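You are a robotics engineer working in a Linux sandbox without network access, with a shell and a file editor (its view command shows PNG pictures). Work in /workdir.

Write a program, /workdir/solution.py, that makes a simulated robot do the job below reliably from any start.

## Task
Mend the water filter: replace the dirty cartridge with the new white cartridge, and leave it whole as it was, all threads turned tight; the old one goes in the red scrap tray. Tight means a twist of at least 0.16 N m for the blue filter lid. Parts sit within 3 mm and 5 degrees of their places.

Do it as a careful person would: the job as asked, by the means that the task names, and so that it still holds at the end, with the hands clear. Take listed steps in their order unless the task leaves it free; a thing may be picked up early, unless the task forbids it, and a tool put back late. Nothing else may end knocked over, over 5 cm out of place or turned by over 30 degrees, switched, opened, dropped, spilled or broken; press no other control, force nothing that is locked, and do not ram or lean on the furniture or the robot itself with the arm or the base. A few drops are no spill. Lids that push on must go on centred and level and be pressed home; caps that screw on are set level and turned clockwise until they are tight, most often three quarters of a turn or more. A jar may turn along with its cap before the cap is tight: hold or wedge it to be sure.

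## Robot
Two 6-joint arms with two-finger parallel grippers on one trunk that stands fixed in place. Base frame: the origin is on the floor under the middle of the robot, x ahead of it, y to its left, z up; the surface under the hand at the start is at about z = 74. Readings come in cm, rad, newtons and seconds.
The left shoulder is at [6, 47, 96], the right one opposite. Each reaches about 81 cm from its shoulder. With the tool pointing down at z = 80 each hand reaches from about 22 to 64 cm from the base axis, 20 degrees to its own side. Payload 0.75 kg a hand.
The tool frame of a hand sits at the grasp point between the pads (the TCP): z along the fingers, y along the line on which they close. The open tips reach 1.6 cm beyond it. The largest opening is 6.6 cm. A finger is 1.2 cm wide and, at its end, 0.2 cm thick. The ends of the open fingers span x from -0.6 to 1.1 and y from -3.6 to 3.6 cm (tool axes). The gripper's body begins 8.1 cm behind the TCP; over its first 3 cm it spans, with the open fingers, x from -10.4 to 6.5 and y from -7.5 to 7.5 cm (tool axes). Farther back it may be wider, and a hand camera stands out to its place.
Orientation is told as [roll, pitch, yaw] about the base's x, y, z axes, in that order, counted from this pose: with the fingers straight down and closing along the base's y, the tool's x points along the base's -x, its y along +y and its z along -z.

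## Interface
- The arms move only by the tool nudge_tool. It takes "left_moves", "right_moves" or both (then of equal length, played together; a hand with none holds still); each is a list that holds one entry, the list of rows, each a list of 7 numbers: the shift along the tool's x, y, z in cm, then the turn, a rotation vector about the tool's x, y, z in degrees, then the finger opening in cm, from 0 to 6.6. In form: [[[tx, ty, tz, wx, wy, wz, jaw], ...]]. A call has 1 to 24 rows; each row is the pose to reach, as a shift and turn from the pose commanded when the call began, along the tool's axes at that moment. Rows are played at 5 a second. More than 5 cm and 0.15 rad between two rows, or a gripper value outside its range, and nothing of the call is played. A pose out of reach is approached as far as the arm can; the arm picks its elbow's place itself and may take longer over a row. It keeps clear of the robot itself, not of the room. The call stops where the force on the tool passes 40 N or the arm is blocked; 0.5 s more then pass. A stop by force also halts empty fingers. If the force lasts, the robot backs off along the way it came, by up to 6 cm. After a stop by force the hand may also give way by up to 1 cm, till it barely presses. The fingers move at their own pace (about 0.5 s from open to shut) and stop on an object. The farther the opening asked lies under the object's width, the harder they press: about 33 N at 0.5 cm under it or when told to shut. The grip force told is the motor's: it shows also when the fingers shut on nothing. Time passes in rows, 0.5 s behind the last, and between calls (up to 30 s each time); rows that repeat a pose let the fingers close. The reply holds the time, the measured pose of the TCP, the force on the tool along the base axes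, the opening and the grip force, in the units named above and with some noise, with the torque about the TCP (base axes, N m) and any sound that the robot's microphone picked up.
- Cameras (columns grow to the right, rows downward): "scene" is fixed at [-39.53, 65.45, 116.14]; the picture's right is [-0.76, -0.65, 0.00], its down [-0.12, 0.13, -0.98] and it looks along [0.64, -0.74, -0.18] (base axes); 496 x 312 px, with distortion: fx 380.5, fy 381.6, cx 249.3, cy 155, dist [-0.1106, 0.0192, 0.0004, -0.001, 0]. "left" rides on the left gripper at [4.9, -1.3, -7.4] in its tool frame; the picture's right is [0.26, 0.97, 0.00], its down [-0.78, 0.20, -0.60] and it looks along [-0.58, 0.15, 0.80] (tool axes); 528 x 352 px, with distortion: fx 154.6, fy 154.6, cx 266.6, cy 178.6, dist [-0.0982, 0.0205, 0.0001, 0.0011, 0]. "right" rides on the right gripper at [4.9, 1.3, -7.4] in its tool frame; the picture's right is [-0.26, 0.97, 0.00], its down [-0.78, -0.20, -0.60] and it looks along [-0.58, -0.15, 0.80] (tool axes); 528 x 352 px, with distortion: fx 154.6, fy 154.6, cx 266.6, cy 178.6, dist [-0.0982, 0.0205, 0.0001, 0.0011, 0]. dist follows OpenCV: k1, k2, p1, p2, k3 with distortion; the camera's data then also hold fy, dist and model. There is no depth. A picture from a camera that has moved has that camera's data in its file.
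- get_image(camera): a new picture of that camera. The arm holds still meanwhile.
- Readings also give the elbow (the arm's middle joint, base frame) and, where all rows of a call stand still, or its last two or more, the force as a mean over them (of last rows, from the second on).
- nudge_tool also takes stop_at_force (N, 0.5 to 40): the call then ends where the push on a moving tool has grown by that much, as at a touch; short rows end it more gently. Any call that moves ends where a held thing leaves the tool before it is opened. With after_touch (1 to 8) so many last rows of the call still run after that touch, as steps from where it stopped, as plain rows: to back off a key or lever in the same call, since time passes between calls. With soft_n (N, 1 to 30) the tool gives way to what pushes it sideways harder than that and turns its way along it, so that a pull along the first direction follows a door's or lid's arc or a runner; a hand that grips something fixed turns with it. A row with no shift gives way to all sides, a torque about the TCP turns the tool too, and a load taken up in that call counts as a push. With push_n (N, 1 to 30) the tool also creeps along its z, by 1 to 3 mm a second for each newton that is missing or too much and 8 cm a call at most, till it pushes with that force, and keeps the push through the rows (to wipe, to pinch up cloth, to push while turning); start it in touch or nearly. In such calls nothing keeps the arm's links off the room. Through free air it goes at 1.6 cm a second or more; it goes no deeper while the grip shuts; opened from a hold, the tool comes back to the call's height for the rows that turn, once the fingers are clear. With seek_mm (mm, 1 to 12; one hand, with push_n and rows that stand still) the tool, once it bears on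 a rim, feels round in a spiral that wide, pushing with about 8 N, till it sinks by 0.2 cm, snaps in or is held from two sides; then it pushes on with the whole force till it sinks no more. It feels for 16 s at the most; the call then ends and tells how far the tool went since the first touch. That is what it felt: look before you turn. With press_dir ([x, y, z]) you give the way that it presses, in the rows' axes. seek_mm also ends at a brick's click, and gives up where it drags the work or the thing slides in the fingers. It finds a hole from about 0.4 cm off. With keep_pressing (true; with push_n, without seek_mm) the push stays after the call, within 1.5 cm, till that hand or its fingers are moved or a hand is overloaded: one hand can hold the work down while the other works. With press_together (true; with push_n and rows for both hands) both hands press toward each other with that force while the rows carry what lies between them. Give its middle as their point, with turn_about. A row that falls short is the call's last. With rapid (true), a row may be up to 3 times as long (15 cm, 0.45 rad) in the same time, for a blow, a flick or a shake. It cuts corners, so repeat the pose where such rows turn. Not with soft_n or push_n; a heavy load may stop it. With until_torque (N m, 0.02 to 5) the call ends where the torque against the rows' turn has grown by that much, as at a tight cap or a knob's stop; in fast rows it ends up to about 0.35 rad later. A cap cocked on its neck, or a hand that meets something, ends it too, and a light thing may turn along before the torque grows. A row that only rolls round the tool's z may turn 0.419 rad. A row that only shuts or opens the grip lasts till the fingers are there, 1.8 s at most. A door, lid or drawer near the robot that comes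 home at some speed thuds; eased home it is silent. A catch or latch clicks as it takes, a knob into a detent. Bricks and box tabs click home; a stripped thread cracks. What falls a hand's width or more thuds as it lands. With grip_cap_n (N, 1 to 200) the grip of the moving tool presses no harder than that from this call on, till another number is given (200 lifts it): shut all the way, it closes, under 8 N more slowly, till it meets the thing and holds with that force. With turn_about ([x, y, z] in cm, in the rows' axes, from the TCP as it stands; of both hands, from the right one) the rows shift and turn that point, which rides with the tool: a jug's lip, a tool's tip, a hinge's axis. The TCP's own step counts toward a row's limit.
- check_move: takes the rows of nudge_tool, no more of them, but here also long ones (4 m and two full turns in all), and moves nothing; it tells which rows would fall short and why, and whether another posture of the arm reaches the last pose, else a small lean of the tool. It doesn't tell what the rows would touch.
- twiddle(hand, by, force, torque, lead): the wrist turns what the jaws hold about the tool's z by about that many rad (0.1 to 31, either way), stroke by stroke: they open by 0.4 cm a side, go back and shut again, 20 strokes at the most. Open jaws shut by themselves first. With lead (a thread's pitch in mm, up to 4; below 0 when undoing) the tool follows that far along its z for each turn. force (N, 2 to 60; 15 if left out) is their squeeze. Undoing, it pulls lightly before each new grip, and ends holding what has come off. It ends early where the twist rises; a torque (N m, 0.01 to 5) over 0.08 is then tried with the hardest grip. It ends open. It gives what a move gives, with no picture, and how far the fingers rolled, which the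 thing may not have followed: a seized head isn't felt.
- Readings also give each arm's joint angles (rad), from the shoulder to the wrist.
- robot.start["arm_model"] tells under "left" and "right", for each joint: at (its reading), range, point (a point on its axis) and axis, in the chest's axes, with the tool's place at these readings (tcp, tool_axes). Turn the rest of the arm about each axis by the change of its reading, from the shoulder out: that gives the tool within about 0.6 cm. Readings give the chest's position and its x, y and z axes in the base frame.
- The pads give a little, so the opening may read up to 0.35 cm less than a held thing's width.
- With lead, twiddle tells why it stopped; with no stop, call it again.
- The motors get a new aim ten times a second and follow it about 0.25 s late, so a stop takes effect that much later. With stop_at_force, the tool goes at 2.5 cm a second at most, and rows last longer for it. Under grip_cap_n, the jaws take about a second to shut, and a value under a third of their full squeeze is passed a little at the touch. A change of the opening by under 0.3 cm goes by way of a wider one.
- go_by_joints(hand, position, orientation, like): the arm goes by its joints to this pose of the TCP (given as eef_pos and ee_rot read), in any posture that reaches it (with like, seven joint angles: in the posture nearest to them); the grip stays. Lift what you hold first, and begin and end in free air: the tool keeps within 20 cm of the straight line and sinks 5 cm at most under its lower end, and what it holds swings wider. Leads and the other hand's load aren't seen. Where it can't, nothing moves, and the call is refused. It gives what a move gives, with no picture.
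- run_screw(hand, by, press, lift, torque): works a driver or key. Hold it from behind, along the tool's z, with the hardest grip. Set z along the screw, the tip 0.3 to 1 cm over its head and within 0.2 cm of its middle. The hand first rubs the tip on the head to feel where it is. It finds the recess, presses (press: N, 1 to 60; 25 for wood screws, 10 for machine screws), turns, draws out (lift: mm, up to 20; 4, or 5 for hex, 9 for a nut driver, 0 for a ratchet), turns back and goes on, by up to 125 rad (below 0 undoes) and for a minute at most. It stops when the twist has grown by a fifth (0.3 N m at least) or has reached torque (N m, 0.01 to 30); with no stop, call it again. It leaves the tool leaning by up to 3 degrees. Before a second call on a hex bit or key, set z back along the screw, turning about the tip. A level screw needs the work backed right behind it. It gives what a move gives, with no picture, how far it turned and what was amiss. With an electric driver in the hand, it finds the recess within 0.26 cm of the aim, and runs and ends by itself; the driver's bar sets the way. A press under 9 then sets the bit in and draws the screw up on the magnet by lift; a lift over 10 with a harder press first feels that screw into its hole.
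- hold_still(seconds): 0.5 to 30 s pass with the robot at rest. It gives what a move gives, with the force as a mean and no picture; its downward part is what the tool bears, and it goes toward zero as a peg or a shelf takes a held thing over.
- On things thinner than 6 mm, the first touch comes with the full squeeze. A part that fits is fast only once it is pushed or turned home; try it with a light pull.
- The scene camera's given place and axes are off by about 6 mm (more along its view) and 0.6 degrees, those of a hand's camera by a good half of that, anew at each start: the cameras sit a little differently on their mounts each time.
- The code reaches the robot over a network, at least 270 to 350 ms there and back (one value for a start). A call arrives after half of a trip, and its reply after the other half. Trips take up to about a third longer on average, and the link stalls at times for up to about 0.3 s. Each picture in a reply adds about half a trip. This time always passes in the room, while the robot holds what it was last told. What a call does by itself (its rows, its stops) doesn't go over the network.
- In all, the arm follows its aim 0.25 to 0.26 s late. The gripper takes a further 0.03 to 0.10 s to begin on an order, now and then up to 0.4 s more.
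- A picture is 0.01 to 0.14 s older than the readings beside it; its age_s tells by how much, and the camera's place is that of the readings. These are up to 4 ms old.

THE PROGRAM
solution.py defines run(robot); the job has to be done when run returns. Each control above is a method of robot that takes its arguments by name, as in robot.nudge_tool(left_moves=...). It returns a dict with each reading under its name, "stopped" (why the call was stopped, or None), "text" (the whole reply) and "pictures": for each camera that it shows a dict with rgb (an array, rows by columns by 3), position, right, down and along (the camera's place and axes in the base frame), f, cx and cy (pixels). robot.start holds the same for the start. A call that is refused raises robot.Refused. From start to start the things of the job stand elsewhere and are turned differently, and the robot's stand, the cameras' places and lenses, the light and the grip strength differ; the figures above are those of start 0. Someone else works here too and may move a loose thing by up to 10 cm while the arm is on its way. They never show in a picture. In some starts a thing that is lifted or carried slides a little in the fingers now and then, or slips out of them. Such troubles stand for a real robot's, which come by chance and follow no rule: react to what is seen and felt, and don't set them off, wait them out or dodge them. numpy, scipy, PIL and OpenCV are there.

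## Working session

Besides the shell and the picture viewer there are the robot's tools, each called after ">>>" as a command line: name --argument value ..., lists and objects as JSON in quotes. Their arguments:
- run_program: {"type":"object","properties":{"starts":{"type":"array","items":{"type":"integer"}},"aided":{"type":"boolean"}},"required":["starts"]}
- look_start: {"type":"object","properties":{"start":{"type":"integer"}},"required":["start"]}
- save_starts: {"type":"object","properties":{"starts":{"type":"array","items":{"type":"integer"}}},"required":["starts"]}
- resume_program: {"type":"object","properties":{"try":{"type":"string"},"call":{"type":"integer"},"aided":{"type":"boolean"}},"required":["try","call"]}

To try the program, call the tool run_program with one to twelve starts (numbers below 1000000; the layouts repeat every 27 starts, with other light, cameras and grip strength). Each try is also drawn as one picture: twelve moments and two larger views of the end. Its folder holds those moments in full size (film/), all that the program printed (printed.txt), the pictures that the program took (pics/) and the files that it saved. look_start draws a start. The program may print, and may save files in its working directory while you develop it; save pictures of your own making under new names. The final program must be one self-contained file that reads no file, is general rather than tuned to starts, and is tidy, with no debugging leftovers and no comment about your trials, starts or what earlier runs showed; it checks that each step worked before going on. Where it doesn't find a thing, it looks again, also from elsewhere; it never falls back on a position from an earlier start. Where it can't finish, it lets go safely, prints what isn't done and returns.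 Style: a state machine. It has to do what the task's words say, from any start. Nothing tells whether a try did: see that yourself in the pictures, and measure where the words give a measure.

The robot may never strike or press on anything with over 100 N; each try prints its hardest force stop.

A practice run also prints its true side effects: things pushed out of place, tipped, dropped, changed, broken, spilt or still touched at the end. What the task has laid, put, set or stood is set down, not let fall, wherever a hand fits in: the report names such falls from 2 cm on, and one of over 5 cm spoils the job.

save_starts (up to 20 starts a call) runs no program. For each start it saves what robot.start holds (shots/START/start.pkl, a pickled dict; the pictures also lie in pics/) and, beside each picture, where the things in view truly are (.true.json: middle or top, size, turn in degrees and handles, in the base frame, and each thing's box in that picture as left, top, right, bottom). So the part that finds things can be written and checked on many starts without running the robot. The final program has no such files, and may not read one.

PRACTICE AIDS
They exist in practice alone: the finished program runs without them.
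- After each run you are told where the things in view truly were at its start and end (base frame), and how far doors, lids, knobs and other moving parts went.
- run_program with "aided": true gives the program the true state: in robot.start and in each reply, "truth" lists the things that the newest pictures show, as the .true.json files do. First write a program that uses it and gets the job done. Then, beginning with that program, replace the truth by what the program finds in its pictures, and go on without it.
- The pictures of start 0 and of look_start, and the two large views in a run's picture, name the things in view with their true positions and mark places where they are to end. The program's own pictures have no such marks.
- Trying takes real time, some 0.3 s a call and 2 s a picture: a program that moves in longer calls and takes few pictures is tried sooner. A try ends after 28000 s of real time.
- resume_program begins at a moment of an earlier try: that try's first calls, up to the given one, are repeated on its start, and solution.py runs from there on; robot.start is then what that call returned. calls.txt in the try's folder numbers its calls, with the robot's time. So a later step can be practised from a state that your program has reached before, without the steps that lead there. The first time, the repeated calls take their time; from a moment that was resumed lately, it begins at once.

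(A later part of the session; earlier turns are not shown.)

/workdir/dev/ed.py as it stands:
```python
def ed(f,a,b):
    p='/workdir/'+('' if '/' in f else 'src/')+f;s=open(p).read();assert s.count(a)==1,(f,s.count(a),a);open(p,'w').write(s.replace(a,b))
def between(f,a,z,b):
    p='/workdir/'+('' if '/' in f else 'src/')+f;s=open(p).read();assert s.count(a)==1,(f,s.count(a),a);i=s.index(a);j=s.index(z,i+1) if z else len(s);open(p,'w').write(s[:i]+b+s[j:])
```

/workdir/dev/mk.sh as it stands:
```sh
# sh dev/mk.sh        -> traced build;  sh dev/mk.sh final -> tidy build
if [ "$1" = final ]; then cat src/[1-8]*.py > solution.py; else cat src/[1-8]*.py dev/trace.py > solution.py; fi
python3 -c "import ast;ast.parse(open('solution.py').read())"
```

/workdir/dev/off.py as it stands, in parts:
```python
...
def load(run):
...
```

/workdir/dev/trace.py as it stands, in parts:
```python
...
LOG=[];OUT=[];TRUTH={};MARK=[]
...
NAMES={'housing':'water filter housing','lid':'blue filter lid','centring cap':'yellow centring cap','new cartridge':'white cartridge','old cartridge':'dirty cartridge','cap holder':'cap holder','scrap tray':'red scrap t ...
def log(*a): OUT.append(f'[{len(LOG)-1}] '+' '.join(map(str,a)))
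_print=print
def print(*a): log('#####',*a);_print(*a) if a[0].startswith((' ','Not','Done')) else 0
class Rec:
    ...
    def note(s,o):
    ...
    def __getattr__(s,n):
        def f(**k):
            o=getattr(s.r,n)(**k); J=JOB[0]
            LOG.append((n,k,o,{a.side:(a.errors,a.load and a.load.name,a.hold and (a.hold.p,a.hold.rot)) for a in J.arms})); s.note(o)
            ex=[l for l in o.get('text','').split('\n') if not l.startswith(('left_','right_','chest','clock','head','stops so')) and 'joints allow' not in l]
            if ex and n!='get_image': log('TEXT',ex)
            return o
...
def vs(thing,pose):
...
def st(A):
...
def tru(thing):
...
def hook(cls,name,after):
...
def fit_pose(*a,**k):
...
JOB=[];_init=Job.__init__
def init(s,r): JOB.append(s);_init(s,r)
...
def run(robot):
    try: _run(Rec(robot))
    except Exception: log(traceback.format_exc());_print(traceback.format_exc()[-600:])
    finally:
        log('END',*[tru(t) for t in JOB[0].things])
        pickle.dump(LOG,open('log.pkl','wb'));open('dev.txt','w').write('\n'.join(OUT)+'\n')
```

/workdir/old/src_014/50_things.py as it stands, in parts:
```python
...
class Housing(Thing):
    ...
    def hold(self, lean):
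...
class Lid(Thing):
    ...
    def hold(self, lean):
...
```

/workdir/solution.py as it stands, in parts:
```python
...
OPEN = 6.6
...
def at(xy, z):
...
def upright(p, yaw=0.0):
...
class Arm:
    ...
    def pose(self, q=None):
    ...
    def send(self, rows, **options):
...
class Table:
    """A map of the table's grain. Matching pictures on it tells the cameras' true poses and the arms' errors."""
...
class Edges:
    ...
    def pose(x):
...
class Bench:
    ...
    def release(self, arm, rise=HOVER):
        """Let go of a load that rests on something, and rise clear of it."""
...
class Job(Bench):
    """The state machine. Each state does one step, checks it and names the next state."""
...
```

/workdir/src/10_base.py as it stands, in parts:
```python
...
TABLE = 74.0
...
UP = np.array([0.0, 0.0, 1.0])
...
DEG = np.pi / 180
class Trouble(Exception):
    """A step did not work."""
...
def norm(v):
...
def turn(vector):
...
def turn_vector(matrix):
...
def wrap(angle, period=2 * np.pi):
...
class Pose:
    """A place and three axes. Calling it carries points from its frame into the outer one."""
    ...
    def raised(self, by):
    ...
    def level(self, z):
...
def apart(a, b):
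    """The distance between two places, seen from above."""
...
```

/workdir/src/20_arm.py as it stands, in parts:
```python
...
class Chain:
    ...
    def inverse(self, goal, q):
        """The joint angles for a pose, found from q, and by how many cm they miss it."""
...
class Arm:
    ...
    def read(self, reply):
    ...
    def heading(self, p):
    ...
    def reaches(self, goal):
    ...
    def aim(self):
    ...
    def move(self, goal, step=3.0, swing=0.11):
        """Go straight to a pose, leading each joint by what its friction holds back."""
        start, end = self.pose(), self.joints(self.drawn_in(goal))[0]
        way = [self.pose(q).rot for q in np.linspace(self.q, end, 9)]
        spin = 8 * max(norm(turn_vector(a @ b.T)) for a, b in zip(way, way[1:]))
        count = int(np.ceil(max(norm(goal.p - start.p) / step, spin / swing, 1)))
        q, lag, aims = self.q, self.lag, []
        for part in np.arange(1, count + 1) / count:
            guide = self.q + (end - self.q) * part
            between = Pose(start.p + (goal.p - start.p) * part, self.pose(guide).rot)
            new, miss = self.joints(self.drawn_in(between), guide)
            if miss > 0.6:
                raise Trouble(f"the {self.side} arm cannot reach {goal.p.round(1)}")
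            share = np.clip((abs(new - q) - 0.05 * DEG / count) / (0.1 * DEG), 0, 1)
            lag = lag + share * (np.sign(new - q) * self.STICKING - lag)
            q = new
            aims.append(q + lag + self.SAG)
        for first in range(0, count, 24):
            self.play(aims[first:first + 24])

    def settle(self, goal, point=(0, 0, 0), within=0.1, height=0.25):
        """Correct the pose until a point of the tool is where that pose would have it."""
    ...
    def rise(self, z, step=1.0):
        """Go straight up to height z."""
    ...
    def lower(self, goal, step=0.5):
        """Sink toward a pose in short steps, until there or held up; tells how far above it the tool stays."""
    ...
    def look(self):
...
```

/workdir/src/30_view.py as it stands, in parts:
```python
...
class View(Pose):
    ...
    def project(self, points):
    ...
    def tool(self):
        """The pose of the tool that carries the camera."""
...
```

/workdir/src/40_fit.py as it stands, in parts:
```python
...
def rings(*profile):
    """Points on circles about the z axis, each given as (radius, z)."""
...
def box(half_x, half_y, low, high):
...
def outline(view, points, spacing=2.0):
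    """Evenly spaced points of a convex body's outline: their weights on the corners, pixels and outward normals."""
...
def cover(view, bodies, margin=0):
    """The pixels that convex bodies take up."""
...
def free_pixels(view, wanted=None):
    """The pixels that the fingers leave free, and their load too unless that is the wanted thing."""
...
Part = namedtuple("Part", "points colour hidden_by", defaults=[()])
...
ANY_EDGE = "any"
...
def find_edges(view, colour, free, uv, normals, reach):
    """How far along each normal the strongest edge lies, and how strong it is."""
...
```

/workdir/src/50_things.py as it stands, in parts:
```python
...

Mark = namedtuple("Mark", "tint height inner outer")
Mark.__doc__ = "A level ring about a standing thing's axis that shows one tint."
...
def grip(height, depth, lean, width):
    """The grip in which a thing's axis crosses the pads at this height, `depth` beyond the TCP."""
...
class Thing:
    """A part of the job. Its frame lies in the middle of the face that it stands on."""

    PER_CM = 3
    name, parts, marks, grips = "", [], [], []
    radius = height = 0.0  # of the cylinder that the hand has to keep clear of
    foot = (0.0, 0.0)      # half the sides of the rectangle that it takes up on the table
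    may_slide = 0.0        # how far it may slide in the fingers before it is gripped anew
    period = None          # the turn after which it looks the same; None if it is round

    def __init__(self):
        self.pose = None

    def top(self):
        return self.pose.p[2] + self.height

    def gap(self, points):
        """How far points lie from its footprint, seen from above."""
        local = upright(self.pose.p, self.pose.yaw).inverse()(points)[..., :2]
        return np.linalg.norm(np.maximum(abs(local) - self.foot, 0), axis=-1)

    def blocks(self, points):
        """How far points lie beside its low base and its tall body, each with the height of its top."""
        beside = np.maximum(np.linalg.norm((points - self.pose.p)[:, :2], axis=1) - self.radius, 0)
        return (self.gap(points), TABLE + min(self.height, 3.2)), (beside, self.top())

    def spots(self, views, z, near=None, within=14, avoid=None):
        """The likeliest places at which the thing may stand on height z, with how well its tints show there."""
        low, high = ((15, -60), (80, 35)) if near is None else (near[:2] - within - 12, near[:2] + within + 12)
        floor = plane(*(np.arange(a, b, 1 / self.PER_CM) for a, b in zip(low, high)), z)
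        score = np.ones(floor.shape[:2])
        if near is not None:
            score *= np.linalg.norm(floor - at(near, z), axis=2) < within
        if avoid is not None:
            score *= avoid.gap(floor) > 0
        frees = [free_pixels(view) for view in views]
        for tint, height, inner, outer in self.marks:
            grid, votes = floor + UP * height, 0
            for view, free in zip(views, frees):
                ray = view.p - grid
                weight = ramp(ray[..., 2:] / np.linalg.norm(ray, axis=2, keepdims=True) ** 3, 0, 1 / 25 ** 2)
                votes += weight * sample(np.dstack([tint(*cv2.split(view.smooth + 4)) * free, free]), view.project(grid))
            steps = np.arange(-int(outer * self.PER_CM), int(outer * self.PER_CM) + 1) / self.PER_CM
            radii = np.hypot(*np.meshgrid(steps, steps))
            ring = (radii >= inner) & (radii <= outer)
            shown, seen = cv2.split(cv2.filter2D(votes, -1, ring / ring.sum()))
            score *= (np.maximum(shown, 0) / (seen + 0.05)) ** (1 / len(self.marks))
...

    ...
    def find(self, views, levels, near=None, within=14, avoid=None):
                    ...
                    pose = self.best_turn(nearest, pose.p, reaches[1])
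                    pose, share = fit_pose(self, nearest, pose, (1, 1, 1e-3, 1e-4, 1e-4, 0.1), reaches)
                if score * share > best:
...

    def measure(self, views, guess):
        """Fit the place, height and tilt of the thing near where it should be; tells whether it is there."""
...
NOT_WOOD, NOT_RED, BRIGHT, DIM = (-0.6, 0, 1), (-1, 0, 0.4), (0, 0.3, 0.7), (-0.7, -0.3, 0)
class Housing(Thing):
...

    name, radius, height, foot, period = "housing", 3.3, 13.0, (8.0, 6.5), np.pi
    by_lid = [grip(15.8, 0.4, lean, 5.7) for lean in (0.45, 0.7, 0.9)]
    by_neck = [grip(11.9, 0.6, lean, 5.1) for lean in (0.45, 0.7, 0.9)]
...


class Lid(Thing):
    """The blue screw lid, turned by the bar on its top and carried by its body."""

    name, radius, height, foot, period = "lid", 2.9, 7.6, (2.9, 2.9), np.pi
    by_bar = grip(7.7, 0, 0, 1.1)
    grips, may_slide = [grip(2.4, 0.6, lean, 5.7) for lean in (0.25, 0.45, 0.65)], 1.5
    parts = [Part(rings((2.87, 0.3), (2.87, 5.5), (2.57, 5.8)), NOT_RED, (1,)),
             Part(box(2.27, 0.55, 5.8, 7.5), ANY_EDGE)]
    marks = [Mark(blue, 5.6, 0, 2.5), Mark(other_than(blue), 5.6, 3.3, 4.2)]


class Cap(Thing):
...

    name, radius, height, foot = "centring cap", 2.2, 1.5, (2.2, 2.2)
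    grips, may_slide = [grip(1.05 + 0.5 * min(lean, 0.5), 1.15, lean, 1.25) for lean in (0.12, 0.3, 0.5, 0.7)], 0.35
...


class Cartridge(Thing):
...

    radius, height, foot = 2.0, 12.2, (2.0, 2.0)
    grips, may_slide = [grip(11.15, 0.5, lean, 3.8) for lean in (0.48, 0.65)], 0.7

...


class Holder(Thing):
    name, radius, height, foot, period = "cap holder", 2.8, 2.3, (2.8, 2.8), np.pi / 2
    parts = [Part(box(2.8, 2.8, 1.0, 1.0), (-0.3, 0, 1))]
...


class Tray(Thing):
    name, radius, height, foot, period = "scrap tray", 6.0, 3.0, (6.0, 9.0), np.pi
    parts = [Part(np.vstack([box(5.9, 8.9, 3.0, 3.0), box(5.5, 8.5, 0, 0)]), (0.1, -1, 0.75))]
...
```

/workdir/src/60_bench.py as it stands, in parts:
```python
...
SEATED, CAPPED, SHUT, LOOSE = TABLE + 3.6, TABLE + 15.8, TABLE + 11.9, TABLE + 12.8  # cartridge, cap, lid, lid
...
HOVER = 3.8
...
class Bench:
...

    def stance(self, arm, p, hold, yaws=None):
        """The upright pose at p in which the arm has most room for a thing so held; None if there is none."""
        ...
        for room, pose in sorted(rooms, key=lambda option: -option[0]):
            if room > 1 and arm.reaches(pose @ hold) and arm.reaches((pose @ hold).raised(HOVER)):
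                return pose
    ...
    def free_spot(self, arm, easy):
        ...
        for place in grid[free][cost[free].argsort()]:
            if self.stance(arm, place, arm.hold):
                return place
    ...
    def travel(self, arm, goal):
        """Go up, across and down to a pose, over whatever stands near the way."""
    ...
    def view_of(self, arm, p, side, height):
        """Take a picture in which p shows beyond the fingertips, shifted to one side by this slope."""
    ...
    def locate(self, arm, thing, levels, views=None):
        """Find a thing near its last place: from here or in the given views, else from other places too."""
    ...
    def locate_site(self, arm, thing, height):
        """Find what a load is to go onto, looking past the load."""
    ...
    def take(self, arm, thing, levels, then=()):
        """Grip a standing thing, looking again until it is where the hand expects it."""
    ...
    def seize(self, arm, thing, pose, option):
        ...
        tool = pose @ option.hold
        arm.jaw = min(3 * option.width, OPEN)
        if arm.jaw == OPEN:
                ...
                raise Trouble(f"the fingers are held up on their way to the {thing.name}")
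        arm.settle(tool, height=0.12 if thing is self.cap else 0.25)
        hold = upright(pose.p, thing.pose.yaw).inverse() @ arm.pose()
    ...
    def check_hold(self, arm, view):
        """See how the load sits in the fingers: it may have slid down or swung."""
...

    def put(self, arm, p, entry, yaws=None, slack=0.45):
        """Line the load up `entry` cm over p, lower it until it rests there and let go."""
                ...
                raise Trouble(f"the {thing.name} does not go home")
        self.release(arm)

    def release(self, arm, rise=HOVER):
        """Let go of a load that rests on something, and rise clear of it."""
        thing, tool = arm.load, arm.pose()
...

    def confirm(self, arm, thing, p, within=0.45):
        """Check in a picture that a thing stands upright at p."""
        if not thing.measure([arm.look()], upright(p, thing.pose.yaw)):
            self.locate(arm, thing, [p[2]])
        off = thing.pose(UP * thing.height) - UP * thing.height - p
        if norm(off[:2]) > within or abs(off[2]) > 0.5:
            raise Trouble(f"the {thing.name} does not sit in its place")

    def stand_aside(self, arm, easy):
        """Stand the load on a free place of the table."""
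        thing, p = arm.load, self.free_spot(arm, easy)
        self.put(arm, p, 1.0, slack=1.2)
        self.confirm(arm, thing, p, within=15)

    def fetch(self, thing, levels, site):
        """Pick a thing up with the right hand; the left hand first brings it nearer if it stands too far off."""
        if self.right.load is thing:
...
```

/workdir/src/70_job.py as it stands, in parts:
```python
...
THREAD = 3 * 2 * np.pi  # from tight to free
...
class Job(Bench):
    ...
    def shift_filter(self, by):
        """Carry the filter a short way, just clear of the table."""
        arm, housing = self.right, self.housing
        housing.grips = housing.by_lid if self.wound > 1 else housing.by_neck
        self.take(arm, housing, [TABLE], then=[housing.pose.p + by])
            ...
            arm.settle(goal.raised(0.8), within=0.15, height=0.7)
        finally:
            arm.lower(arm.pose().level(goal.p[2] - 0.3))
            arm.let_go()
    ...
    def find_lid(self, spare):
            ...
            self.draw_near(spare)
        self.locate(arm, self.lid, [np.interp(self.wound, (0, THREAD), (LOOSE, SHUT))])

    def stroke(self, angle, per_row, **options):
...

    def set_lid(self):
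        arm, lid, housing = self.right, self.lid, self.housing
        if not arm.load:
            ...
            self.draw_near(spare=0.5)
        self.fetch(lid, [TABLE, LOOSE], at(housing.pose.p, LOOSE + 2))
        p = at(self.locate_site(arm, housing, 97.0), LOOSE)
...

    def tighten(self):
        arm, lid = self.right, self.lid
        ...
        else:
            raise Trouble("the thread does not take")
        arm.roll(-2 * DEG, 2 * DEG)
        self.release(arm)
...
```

View /workdir/view/a.png

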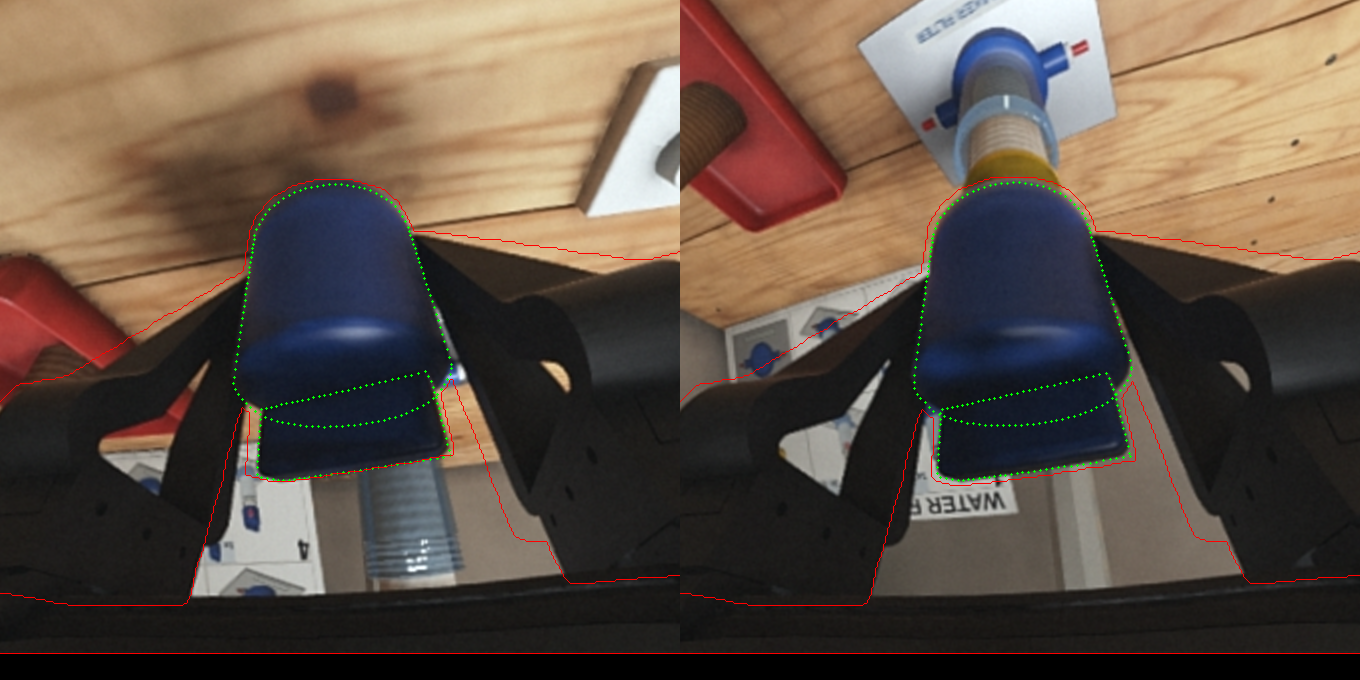

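```bash
cd /workdir && cat > /tmp/t.py <<'E'
exec(open('/workdir/dev/off.py').read())
import re,os
data=[]
for run in sorted(glob.glob('runs/016*')):
    run=os.path.basename(run);L,J,V=load(run);txt=open(f'runs/{run}/dev.txt').read()
    last=-99
    for m in re.finditer(r'\[(\d+)\] check_hold lid.*\| err .* t(\d+) hold',txt):
        i=int(m.group(1))
        if i-last>20 and m.group(2)=='0' and not (run[-2:] in('41','42','45') and i<150): data.append((V[i],V[i].tool()@V[i].hold.inverse()))
        last=i
for v,P in data: v.load=None
pickle.dump(len(data),open('/tmp/x','wb'));print(len(data))
lid=Lid()
def parts(x): return [Part(rings((x[0]-x[7],0),(x[0],x[1]),(x[0],x[2]),(2.57,x[3])),NOT_RED,(1,)),Part(np.vstack([box(x[4],x[5],5.8,x[6]-.2),box(x[4]-x[8],x[5]-x[8],x[6],x[6])]),ANY_EDGE)]
def ev(x,sw):
    lid.parts=parts(x);o=[]
    for v,P in data:
        Q,s=fit_pose(lid,[v],P,(0.2,0.1,0.4,0.01,sw,0.01),(6,4,3,2),v.tool())
        R=turn(-UP*v.tool().yaw)
        o.append(np.r_[R@(Q.p-P.p),R@turn_vector(Q.rot@P.rot.T)/DEG,s])
    print(np.array(x),sw,'mean',np.mean(o,0),'sd',np.std(o,0))
x0=[2.87,.3,5.5,5.8,2.27,.55,7.5,2.,0]
ev(x0,.03);ev(x0,.001)
for ch in ({7:.2},{7:.1},{7:0},{7:.2,8:.2,6:7.6},{7:.1,8:.2,6:7.6},{7:0,8:.2,6:7.6},{7:.3,8:.2,6:7.6},{7:.3,8:0,6:7.6}):
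    x=list(x0)
    for k in ch:x[k]=ch[k]
    ev(x,.03)
E
python3 /tmp/t.py
```

```text
19
[2.87 0.3  5.5  5.8  2.27 0.55 7.5  2.   0.  ] 0.03 mean [-0.13  0.06  0.23 -0.    1.28  0.22  0.64] sd [0.09 0.07 0.1  0.48 2.28 0.4  0.07]
[2.87 0.3  5.5  5.8  2.27 0.55 7.5  2.   0.  ] 0.001 mean [-0.1   0.06  0.22  0.07  0.01  0.33  0.59] sd [0.08 0.08 0.07 0.43 0.01 0.48 0.08]
[2.87 0.3  5.5  5.8  2.27 0.55 7.5  0.2  0.  ] 0.03 mean [-0.13  0.06  0.23 -0.    1.28  0.22  0.64] sd [0.09 0.07 0.1  0.48 2.28 0.4  0.07]
[2.87 0.3  5.5  5.8  2.27 0.55 7.5  0.1  0.  ] 0.03 mean [-0.13  0.06  0.21 -0.12  1.77  0.26  0.66] sd [0.07 0.07 0.08 0.42 0.92 0.3  0.08]
[2.87 0.3  5.5  5.8  2.27 0.55 7.5  0.   0.  ] 0.03 mean [-0.04  0.03  0.2  -0.32  1.06  0.18  0.63] sd [0.07 0.08 0.08 0.38 0.89 0.22 0.08]
[2.87 0.3  5.5  5.8  2.27 0.55 7.6  0.2  0.2 ] 0.03 mean [-0.13  0.06  0.15 -0.18  1.87  0.21  0.67] sd [0.08 0.07 0.08 0.46 1.01 0.41 0.08]
[2.87 0.3  5.5  5.8  2.27 0.55 7.6  0.1  0.2 ] 0.03 mean [-0.11  0.05  0.15 -0.19  1.76  0.21  0.68] sd [0.08 0.07 0.08 0.45 0.94 0.39 0.1 ]
[2.87 0.3  5.5  5.8  2.27 0.55 7.6  0.   0.2 ] 0.03 mean [-0.02  0.04  0.14 -0.34  1.15  0.13  0.65] sd [0.08 0.08 0.07 0.4  0.9  0.3  0.09]
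[2.87 0.3  5.5  5.8  2.27 0.55 7.6  0.3  0.2 ] 0.03 mean [-0.13  0.06  0.15 -0.18  1.87  0.21  0.67] sd [0.08 0.07 0.08 0.46 1.01 0.41 0.08]
[2.87 0.3  5.5  5.8  2.27 0.55 7.6  0.3  0.  ] 0.03 mean [-0.12  0.06  0.13 -0.09  1.61  0.14  0.67] sd [0.09 0.07 0.1  0.39 1.74 0.42 0.04]
```

```bash
cd /workdir && sed -i '/^x0=/,$d' /tmp/t.py && cat >> /tmp/t.py <<'E'
def parts(x): return [Part(rings((x[0],x[1]),(x[7],x[2]),(x[7]-.3,x[2]+.3)),NOT_RED,(1,)),Part(np.vstack([box(x[4],x[5],5.8,x[6]-x[8]),box(x[4]-x[8],x[5]-x[8],x[6],x[6])]),ANY_EDGE)]
x=np.array([2.87,0,5.5,5.8,2.27,.55,7.6,2.87,.15])
for it in range(4):
    lid.parts=parts(x);items=[]
    for v,P in data:
        Q,s=fit_pose(lid,[v],P,(0.1,0.1,0.15,0.005,.002,0.01),(5,3,2),v.tool());free=free_pixels(v)
        for k,(pts,col,hid) in enumerate(lid.parts):
            fr=free*(1-cover(v,[Q(lid.parts[1-k].points)],1))
            mix,uv,n=outline(v,Q(pts));sh,st=find_edges(v,col,fr,uv,n,3);g=st>10
            items.append((len(items)//2,v,P,Q,k,mix[g],(uv+n*sh[:,None])[g],n[g]))
    def f(z):
        ps=parts(z[:9]);d=z[9:].reshape(-1,3)
        r=[((v.project(Pose(P.p+d[j],Q.rot)(mix@ps[k].points))-uv)*n).sum(1) for j,v,P,Q,k,mix,uv,n in items]
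        return np.concatenate(r+[d.ravel()/.1,(z[:9]-x)/.3])
    z=least_squares(f,np.r_[x,np.zeros(3*len(data))],loss='soft_l1').x;x=z[:9];print(x,z[9:].reshape(-1,3).mean(0))
ev(x,.03)
E
python3 /tmp/t.py
```

```text
19
[2.91 0.29 5.5  5.8  2.25 0.53 7.75 2.97 0.16] [-0.02  0.04  0.  ]
[2.92 0.34 5.51 5.8  2.25 0.52 7.76 2.96 0.16] [-0.02  0.04  0.  ]
[2.92 0.34 5.51 5.8  2.25 0.52 7.76 2.96 0.16] [-0.02  0.04  0.  ]
[2.92 0.34 5.51 5.8  2.25 0.52 7.76 2.96 0.16] [-0.02  0.04  0.  ]
[2.92 0.34 5.51 5.8  2.25 0.52 7.76 2.96 0.16] 0.03 mean [-0.    0.05  0.   -0.29  0.24  0.03  0.69] sd [0.06 0.07 0.09 0.3  0.28 0.23 0.05]
```

```bash
cd /workdir && cat > /tmp/e.py <<'E'
exec(open('/workdir/dev/ed.py').read())
ed('50_things.py','''[Part(rings((2.87, 0.3), (2.87, 5.5), (2.57, 5.8)), NOT_RED, (1,)),
             Part(box(2.27, 0.55, 5.8, 7.5), ANY_EDGE)]''','''[Part(rings((2.9, 0.28), (2.93, 5.5), (2.6, 5.8)), NOT_RED, (1,)),
             Part(np.vstack([box(2.25, 0.53, 5.8, 7.55), box(2.1, 0.38, 7.7, 7.7)]), ANY_EDGE)]''')
ed('dev/trace.py',"for a in J.arms})); s.note(o)","for a in J.arms})); s.note(o); SNAP[len(LOG)-1]=({t.name:t.pose and (t.pose.p,t.pose.rot) for t in J.things},J.wound,J.drawn.copy(),{a.side:(a.lag,a.jaw,a.width) for a in J.arms})")
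ed('dev/trace.py',"MARK=[]","SNAP={}")
ed('dev/trace.py',"pickle.dump(LOG,open('log.pkl','wb'));","pickle.dump(LOG,open('log.pkl','wb'));pickle.dump((SNAP,JOB[0].room),open('snap.pkl','wb'));")
E
python3 /tmp/e.py; cat > dev/res.py <<'E'
"python3 dev/res.py run call state [extra.py]: build a solution.py that resumes in that state"
import pickle,sys,os,base64,zlib,numpy as np
run,call,state=sys.argv[1],int(sys.argv[2]),sys.argv[3]
L=pickle.load(open(f'/workdir/runs/{run}/log.pkl','rb'));arms=L[min(call+1,len(L)-1)][3];truth={}
for n,k,o,s in L[:call+1]: truth.update({t['name']:t for t in o.get('truth',[])})
snap=room=None
if os.path.exists(f'/workdir/runs/{run}/snap.pkl'):
    S,room=pickle.load(open(f'/workdir/runs/{run}/snap.pkl','rb'));snap=S[min(call+1,len(L)-1)];room=room.astype(np.float16)
blob=base64.b64encode(zlib.compress(pickle.dumps((arms,truth,snap,room))))
os.system('cd /workdir && sh dev/mk.sh')
open('/workdir/solution.py','a').write(f'''
import base64,zlib
def resumed(J):
    arms,truth,snap,room=pickle.loads(zlib.decompress(base64.b64decode({blob!r})))
    T={{t.name:t for t in J.things}}
    for k in truth: TRUTH.setdefault(k,truth[k])
    for a in J.arms:
        e,l,h=arms[a.side];a.errors=e;a.load=l and T[l];a.hold=h and Pose(*h);a.width=a.opening;a.jaw=0 if l else OPEN
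        if snap: a.lag,_,a.width=snap[3][a.side]
    for t in J.things:
        if snap: t.pose=snap[0][t.name] and Pose(*snap[0][t.name])
        else:
            u=truth.get(NAMES[t.name]);t.pose=u and upright(at(u['centre'],u['foot_top_z'][0]+(.9 if t is J.cap else 0)),u['yaw']*DEG)
    J.room=np.full(Table.GRID.shape[:2],20.) if room is None else room.astype(float)
    if snap: J.wound,J.drawn=snap[1:3]
    return J.{state}
Job.survey=resumed
'''+(open(sys.argv[4]).read() if len(sys.argv)>4 else ''))
E
cat > /tmp/x1.py <<'E'
def exp(J):
    A=J.right;A.lag=A.STICKING*[0,1,-1,0,0,0]*0
    log(st(A),tru(J.lid),tru(J.housing))
    A.send(np.zeros((3,6)),push_n=8,seek_mm=5,press_dir=(-UP@A.pose().rot).round(3).tolist())
    log(st(A),tru(J.lid),tru(J.housing),LOG[-1][2]['clock'])
    J.release(A)
    log(st(A),tru(J.lid),tru(J.housing))
    _print('\n'.join(OUT))
Job.exp=exp
E
python3 dev/res.py 016_start47 256 exp /tmp/x1.py
```

```text
(no output)
```

>>> resume_program --try "016_start47" --call 256 --aided true

```text
start 47: the program crashed; ended at 410 s after 0 calls; force stops 0; side effects: wf lid is still touched; picture: runs/017_start47/film.png
truly, at the start (base frame, cm): water filter housing middle [49.5, -15.4, 80.5], turned -83.0 degrees; white cartridge middle [38.8, 10.8, 80.1], turned 68.0 degrees; blue filter lid middle [49.5, -15.4, 89.7], turned -83.0 degrees; dirty cartridge middle [49.5, -15.4, 83.7], turned -83.0 degrees; scrap tray top [44.0, -37.0, 74.4], turned -90.0 degrees; red scrap tray middle [44.0, -37.0, 75.5], turned -90.0 degrees; cap holder middle [35.0, -3.0, 75.1], turned -90.0 degrees; leaflet middle [75.0, -45.9, 87.3], turned -88.0 degrees; brown pizza box lid flap middle [45.5, 21.2, 74.1], turned to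 0.0 degrees (shut 90.0, open 0.0); brown pizza box right lid wing middle [34.2, 32.7, 74.1], turned to 0.0 degrees (shut 90.0, open 0.0)
truly, at the end (base frame, cm): water filter housing middle [49.5, -15.3, 80.5], turned -83.0 degrees; white cartridge middle [49.6, -15.3, 83.7], turned 44.0 degrees; blue filter lid middle [49.7, -15.4, 91.0], turned -83.0 degrees; dirty cartridge middle [43.7, -36.8, 80.5], turned -104.0 degrees; scrap tray top [44.0, -37.0, 74.4], turned -90.0 degrees; cap holder middle [35.1, -2.9, 75.1], turned -90.0 degrees; red scrap tray middle [44.0, -37.0, 75.5], turned -90.0 degrees; brown pizza box right lid wing middle [34.2, 32.7, 74.1], turned to 0.0 degrees (shut 90.0, open 0.0); brown pizza box right back ear middle [33.2, 45.4, 74.1], turned to 0.0 degrees (shut 90.0, open 0.0); brown pizza box lid middle [45.5, 33.0, 74.1], turned to 0.0 degrees (shut 90.0, open 0.0); brown pizza box back wall middle [45.5, 45.3, 74.1], turned to -0.0 degrees (shut 90.0, open 0.0); brown pizza box right side middle [33.2, 58.2, 74.1], turned to 0.0 degrees (shut 90.0, open 0.0); brown pizza box lid flap middle [45.5, 21.2, 74.1], turned to 0.0 degrees (shut 90.0, open 0.0); brown pizza box middle [45.5, 58.2, 74.1], turned 180.0 degrees; brown pizza box left lid wing middle [56.8, 32.7, 74.1], turned to 0.0 degrees (shut 90.0, open 0.0); leaflet middle [75.0, -45.9, 87.3], turned -88.0 degrees
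truly, parts that move: brown pizza box lid flap turns from 90 (shut) to 0 (open) degrees: 0 at the start, 0 to 0 on the way, 0 at the end; brown pizza box right lid wing turns from 90 (shut) to 0 (open) degrees: 0 at the start, 0 to 0 on the way, 0 at the end; brown pizza box lid turns from 90 (shut) to 0 (open) degrees: 0 at the start, 0 to 0 on the way, 0 at the end; brown pizza box left lid wing turns from 90 (shut) to 0 (open) degrees: 0 at the start, 0 to 0 on the way, 0 at the end; brown pizza box back wall turns from 90 (shut) to 0 (open) degrees: -0 at the start, -0 to -0 on the way, -0 at the end; brown pizza box right back ear turns from 90 (shut) to 0 (open) degrees: 0 at the start, 0 to 0 on the way, 0 at the end; brown pizza box right side turns from 90 (shut) to 0 (open) degrees: 0 at the start, 0 to 0 on the way, 0 at the end; brown pizza box right front ear turns from 90 (shut) to 0 (open) degrees: -0 at the start, -0 to -0 on the way, -0 at the end
23, in init
    def init(s,r): JOB.append(s);_init(s,r)
                                 ~~~~~^^^^^
  File "solution.py", line 1062, in __init__
    super().__init__(robot)
    ~~~~~~~~~~~~~~~~^^^^^^^
  File "solution.py", line 822, in __init__
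    self.arms = self.right, self.left = Arm(robot, "right"), Arm(robot, "left")
                                        ~~~^^^^^^^^^^^^^^^^
  File "solution.py", line 159, in __init__
    self.mount = self.pose().inverse() @ View(robot.start["pictures"][side])
                                              ~~~~~~~~~~~~~~~~~~~~~~~^^^^^^
KeyError: 'right'

Traceback (most recent call last):
  File "solution.py", line 1330, in run
    log('END',*[tru(t) for t in JOB[0].things])
                                ^^^^^^^^^^^^^
AttributeError: 'Job' object has no attribute 'things'
```

```bash
cd /workdir && cat > /tmp/e.py <<'E'
exec(open('/workdir/dev/ed.py').read())
ed('dev/res.py',"blob=","st0=dict(L[0][2]);st0['pictures']={k:{**p,'rgb':p['rgb'][:9,:9]} for k,p in st0['pictures'].items()};st0=base64.b64encode(pickle.dumps(st0))\nblob=")
ed('dev/res.py',"Job.survey=resumed","""Job.survey=resumed
def init2(s,r):
    now=r.start;r.start=pickle.loads(base64.b64decode({st0!r}));LOG[0]=('start',{{}},r.start,None);init(s,r)
    for a in s.arms:a.read(now)
Job.__init__=init2""")
E
python3 /tmp/e.py; python3 dev/res.py 016_start47 256 exp /tmp/x1.py
```

```text
(no output)
```

>>> resume_program --try "016_start47" --call 256 --aided true

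```text
start 47: the program ran to its end; ended at 424 s after 4 calls; force stops 0; side effects: none; picture: runs/018_start47/film.png
truly, at the start (base frame, cm): water filter housing middle [49.5, -15.4, 80.5], turned -83.0 degrees; white cartridge middle [38.8, 10.8, 80.1], turned 68.0 degrees; blue filter lid middle [49.5, -15.4, 89.7], turned -83.0 degrees; dirty cartridge middle [49.5, -15.4, 83.7], turned -83.0 degrees; scrap tray top [44.0, -37.0, 74.4], turned -90.0 degrees; red scrap tray middle [44.0, -37.0, 75.5], turned -90.0 degrees; cap holder middle [35.0, -3.0, 75.1], turned -90.0 degrees; leaflet middle [75.0, -45.9, 87.3], turned -88.0 degrees; brown pizza box lid flap middle [45.5, 21.2, 74.1], turned to 0.0 degrees (shut 90.0, open 0.0); brown pizza box right lid wing middle [34.2, 32.7, 74.1], turned to 0.0 degrees (shut 90.0, open 0.0)
truly, at the end (base frame, cm): water filter housing middle [49.5, -15.3, 80.5], turned -83.0 degrees; white cartridge middle [49.6, -15.3, 83.7], turned 44.0 degrees; blue filter lid middle [49.2, -15.2, 89.7], turned -83.0 degrees; dirty cartridge middle [43.7, -36.8, 80.5], turned -104.0 degrees; scrap tray top [44.0, -37.0, 74.4], turned -90.0 degrees; cap holder middle [35.1, -2.9, 75.1], turned -90.0 degrees; brown pizza box right lid wing middle [34.2, 32.7, 74.1], turned to 0.0 degrees (shut 90.0, open 0.0); red scrap tray middle [44.0, -37.0, 75.5], turned -90.0 degrees; brown pizza box right back ear middle [33.2, 45.4, 74.1], turned to 0.0 degrees (shut 90.0, open 0.0); brown pizza box lid middle [45.5, 33.0, 74.1], turned to 0.0 degrees (shut 90.0, open 0.0); brown pizza box back wall middle [45.5, 45.3, 74.1], turned to -0.0 degrees (shut 90.0, open 0.0); brown pizza box right side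 middle [33.2, 58.2, 74.1], turned to 0.0 degrees (shut 90.0, open 0.0); brown pizza box lid flap middle [45.5, 21.2, 74.1], turned to 0.0 degrees (shut 90.0, open 0.0); brown pizza box middle [45.5, 58.2, 74.1], turned 180.0 degrees; brown pizza box left lid wing middle [56.8, 32.7, 74.1], turned to 0.0 degrees (shut 90.0, open 0.0); brown pizza box left back ear middle [57.8, 45.4, 74.1], turned to 0.0 degrees (shut 90.0, open 0.0)
truly, parts that move: brown pizza box lid flap turns from 90 (shut) to 0 (open) degrees: 0 at the start, 0 to 0 on the way, 0 at the end; brown pizza box right lid wing turns from 90 (shut) to 0 (open) degrees: 0 at the start, 0 to 0 on the way, 0 at the end; brown pizza box right back ear turns from 90 (shut) to 0 (open) degrees: 0 at the start, 0 to 0 on the way, 0 at the end; brown pizza box lid turns from 90 (shut) to 0 (open) degrees: 0 at the start, 0 to 0 on the way, 0 at the end; brown pizza box back wall turns from 90 (shut) to 0 (open) degrees: -0 at the start, -0 to -0 on the way, -0 at the end; brown pizza box right side turns from 90 (shut) to 0 (open) degrees: 0 at the start, 0 to 0 on the way, 0 at the end; brown pizza box left lid wing turns from 90 (shut) to 0 (open) degrees: 0 at the start, 0 to 0 on the way, 0 at the end; brown pizza box left back ear turns from 90 (shut) to 0 (open) degrees: 0 at the start, 0 to 0 on the way, 0 at the end
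[0] ##### resumed
[0] ##### exp
[0] r [ 49.32 -15.43  89.87] y-3 l18.2 Fz7 Tz-0.11 j5.73 lid[49.7, -15.4, 91.0] y-83.0 t3 hou[49.5, -15.3, 80.5] y-83.0 t0
[1] TEXT ['the right tool went since the first touch: [0.28, 0.13, -0.63]', 'stopped in row 3 (right hand): it sank and bears again, or is held from two sides; the commanded pose is now the measured one']
[1] r [ 49.6  -15.32  89.22] y-2 l18.9 Fz3 Tz0.04 j5.73 lid[50.4, -15.3, 90.5] y-82.0 t9 hou[49.5, -15.3, 80.5] y-83.0 t0 418.6
[4] release n3 r [ 49.52 -15.23  96.89] y-2 l18.3 Fz-3 Tz0.02 j6.60
[4] r [ 49.52 -15.23  96.89] y-2 l18.3 Fz-3 Tz0.02 j6.60 lid[49.2, -15.2, 89.7] y-83.0 t5 hou[49.5, -15.3, 80.5] y-83.0 t0
```

```bash
cd /workdir && cp -r src old/src_016 && cat > /tmp/e.py <<'E'
exec(open('/workdir/dev/ed.py').read())
# 1 rows never too long
ed('20_arm.py','''        q, lag, aims = self.q, self.lag, []
''','''        q, lag, aims = self.q, self.lag, [self.aim()]
''')
ed('20_arm.py','''            q = new
            aims.append(q + lag + self.SAG)
        for first in range(0, count, 24):
''','''            q, aim = new, new + lag + self.SAG
            row = self.pose(aims[-1]).inverse() @ self.pose(aim)
            aims += list(np.linspace(aims[-1], aim, 2 + int(max(norm(row.p) / 4.8, norm(turn_vector(row.rot)) / 0.145))))[1:]
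        for first in range(1, len(aims), 24):
''')
# 3 bulk
between('50_things.py','    radius = height = 0.0','    may_slide = 0.0','''    radius = height = 0.0  # of the cylinder that the hand has to keep clear of
    bases = []             # low boxes to keep clear of too: half their sides, and their height
''')
between('50_things.py','    def gap(self','    def spots','''    def blocks(self, points):
        """How far points lie beside its body and each of its bases, with the height of that block's top."""
        local = upright(self.pose.p, self.pose.yaw).inverse()(points)[..., :2]
        yield np.maximum(np.linalg.norm(local, axis=-1) - self.radius, 0), self.top()
        for *half, height in self.bases:
            yield np.linalg.norm(np.maximum(abs(local) - half, 0), axis=-1), self.pose.p[2] + height

    def gap(self, points):
        """How far points lie from it, seen from above."""
        return np.min([beside for beside, _ in self.blocks(points)], 0)

''')
ed('50_things.py','''    name, radius, height, foot, period = "housing", 3.3, 13.0, (8.0, 6.5), np.pi
''','''    name, radius, height, period = "housing", 3.3, 13.0, np.pi
    bases = [(8.0, 6.5, 0.4), (7.0, 1.0, 3.2)]
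''')
ed('50_things.py','name, radius, height, foot, period = "lid", 2.9, 7.6, (2.9, 2.9), np.pi','name, radius, height, period = "lid", 2.9, 7.6, np.pi')
ed('50_things.py','name, radius, height, foot = "centring cap", 2.2, 1.5, (2.2, 2.2)','name, radius, height = "centring cap", 2.2, 1.5')
ed('50_things.py','radius, height, foot = 2.0, 12.2, (2.0, 2.0)','radius, height = 2.0, 12.2')
ed('50_things.py','grip(11.15, 0.5','grip(11.0, 0.5')
ed('50_things.py','name, radius, height, foot, period = "cap holder", 2.8, 2.3, (2.8, 2.8), np.pi / 2','name, radius, height, bases, period = "cap holder", 2.8, 2.3, [(2.8, 2.8, 1.0)], np.pi / 2')
ed('50_things.py','name, radius, height, foot, period = "scrap tray", 6.0, 3.0, (6.0, 9.0), np.pi','name, radius, height, bases, period = "scrap tray", 6.0, 3.0, [(6.0, 9.0, 3.0)], np.pi')
ed('60_bench.py','def stance(self, arm, p, hold, yaws=None):','def stance(self, arm, p, hold, yaws=None, least=0.5):')
ed('60_bench.py','if room > 1 and','if room > least and')
ed('60_bench.py','if self.stance(arm, place, arm.hold):','if self.stance(arm, place, arm.hold, least=1.8):')
# 2 seize
between('60_bench.py','        arm.jaw = min(3 * option.width','        arm.settle(tool, height','''        arm.jaw = 3.3 if option is self.lid.by_bar else OPEN
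        if arm.jaw == OPEN:
            arm.settle(tool.level(arm.pose().p[2] - 1), within=0.15, height=0.8)
            if arm.lower(tool.raised(0.6), step=2.0) > 0.6:
                raise Trouble(f"the fingers are held up on their way to the {thing.name}")
''')
# put split
between('60_bench.py','    def put(self','    def release','''    def line_up(self, arm, p, entry, yaws=None, within=0.1):
        """Bring the load's foot to `entry` cm over p and, from a high entry, down to 1.3 cm; gives its pose at p."""
        thing, pose = arm.load, self.stance(arm, p, arm.hold, yaws) or self.stance(arm, p, arm.hold)
        if pose is None:
            raise Trouble(f"the {arm.side} hand cannot bring the {thing.name} to {p.round(1)}")
        self.travel(arm, (pose @ arm.hold).raised(entry + 2.0))
        self.check_hold(arm, arm.look())
        tool = pose @ arm.hold
        arm.settle(tool.raised(entry), arm.hold.inverse().p, within, height=0.3)
        if entry > 3 and (arm.lower(tool.raised(entry - 1.6)) > 0.5 or arm.lower(tool.raised(1.3), step=1.2) > 0.5):
            raise Trouble(f"the {thing.name} is held up on its way down")
        return pose

    def put(self, arm, p, entry, yaws=None, slack=0.45):
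        """Lower the load until it rests at p and let go."""
        tool = self.line_up(arm, p, entry, yaws, within=slack / 4.5) @ arm.hold
        if entry > 3:
            arm.settle(tool.raised(1.0), arm.hold.inverse().p, height=0.3)
        if arm.lower(tool.raised(-0.6)) > slack + 0.6:
            self.check_hold(arm, arm.look())
            if (arm.pose() @ arm.hold.inverse()).p[2] > p[2] + slack:
                raise Trouble(f"the {arm.load.name} does not go home")
        self.release(arm)

''')
# 5 confirm
between('60_bench.py','    def confirm(self','    def stand_aside','''    def confirm(self, arm, thing, p, within=0.45):
        """Check in a picture that a thing stands upright at p; in doubt, look again from the side."""
        def in_place():
            off = thing.pose(UP * thing.height) - UP * thing.height - p
            return norm(off[:2]) < within and abs(off[2]) < 0.5

        views = [arm.look()]
        if thing.measure(views, upright(p, thing.pose.yaw)) and in_place():
            return
        views.append(self.view_of(arm, p + UP * thing.height, 0.35, p[2] + thing.height + 7))
        self.locate(arm, thing, [p[2]], views)
        thing.measure(views, thing.pose)
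        if not in_place():
            raise Trouble(f"the {thing.name} does not sit in its place")

''')
# 4 shift
between('70_job.py','        housing.grips = housing.by_lid','        finally:','''        goal = housing.pose.p + by
        housing.grips = [option for option in (housing.by_lid if self.wound > 1 else housing.by_neck)
                         if arm.reaches(upright(goal + 2 * UP, arm.heading(goal)) @ option.hold)]
        self.take(arm, housing, [TABLE])
        start, tool = housing.pose, arm.pose()
        try:
            arm.rise(tool.p[2] + 1.2, step=0.4)
            arm.move(Pose(tool.p + by + 1.5 * UP, tool.rot), step=0.5)
''')
ed('70_job.py','arm.lower(arm.pose().level(goal.p[2] - 0.3))','arm.lower(arm.pose().level(tool.p[2] - 0.3))')
ed('70_job.py','Carry the filter a short way, just clear of the table.','Slide the filter a short way, with most of its weight taken off the table.')
# 6 find lid from close by
ed('70_job.py','''        self.locate(arm, self.lid, [np.interp(self.wound, (0, THREAD), (LOOSE, SHUT))])
''','''        p = at(self.housing.pose.p, np.interp(self.wound, (0, THREAD), (LOOSE, SHUT)))
        views = [arm.look()]
        self.travel(arm, (upright(p, arm.heading(p)) @ self.lid.by_bar.hold).raised(HOVER))
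        self.locate(arm, self.lid, [p[2]], views + [arm.look()])
''')
# 7 seat loop
between('70_job.py','        self.fetch(lid, [TABLE, LOOSE]','    def tighten','''        self.fetch(lid, [TABLE, LOOSE, SHUT], at(housing.pose.p, LOOSE + 2))
        p = at(self.locate_site(arm, housing, 97.0), LOOSE)
        along_pipes = arm.heading(p) - arm.hold.yaw
        along_pipes += wrap(housing.pose.yaw - along_pipes, np.pi)
        yaw = self.line_up(arm, p, CAPPED + 1.1 - LOOSE, [along_pipes]).yaw
        self.off_neck()
        for _ in range(4):
            tool = upright(at(housing.pose.p, LOOSE), yaw) @ arm.hold
            arm.rise(tool.p[2] + 1.2)
            arm.settle(tool.raised(0.7), arm.hold.inverse().p, within=0.07, height=0.3)
            arm.lower(tool.raised(-0.2), step=0.4)
            if self.off_neck() < 0.17:
                break
        self.release(arm)
        self.confirm(arm, lid, at(housing.pose.p, LOOSE), within=0.9)
        return self.tighten

''')
ed('70_job.py','''    def set_lid(self):
''','''    def off_neck(self):
        """How far the foot of the lid in the hand is seen to lie from the housing's axis."""
        arm, view = self.right, self.right.look()
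        self.check_hold(arm, view)
        self.housing.pose = fit_pose(self.housing, [view], self.housing.pose, ON_TABLE, (4, 3, 2))[0]
        return apart((view.tool() @ arm.hold.inverse()).p, self.housing.pose.p)

    def set_lid(self):
''')
ed('50_things.py','(1, 1, 1e-3, 1e-4, 1e-4, 0.1)','ON_TABLE')
ed('50_things.py','''Mark = namedtuple(''','''ON_TABLE = (1, 1, 1e-3, 1e-4, 1e-4, 0.1)  # the spread of a standing thing's pose
Mark = namedtuple(''')
ed('70_job.py','''            raise Trouble("the thread does not take")
''','''            self.release(arm)
            self.wound = 0.0
            return self.set_lid
''')
ed('dev/trace.py',"JOB=[];","hook(Job,'off_neck',lambda r,n,J:'%.2f '%r+str((J.right.pose()@J.right.hold.inverse()).p-J.housing.pose.p)+vs(J.housing,J.housing.pose)+tru(J.lid)+tru(J.housing))\nJOB=[];")
E
python3 /tmp/e.py; sh dev/mk.sh
```

```text
(no output)
```

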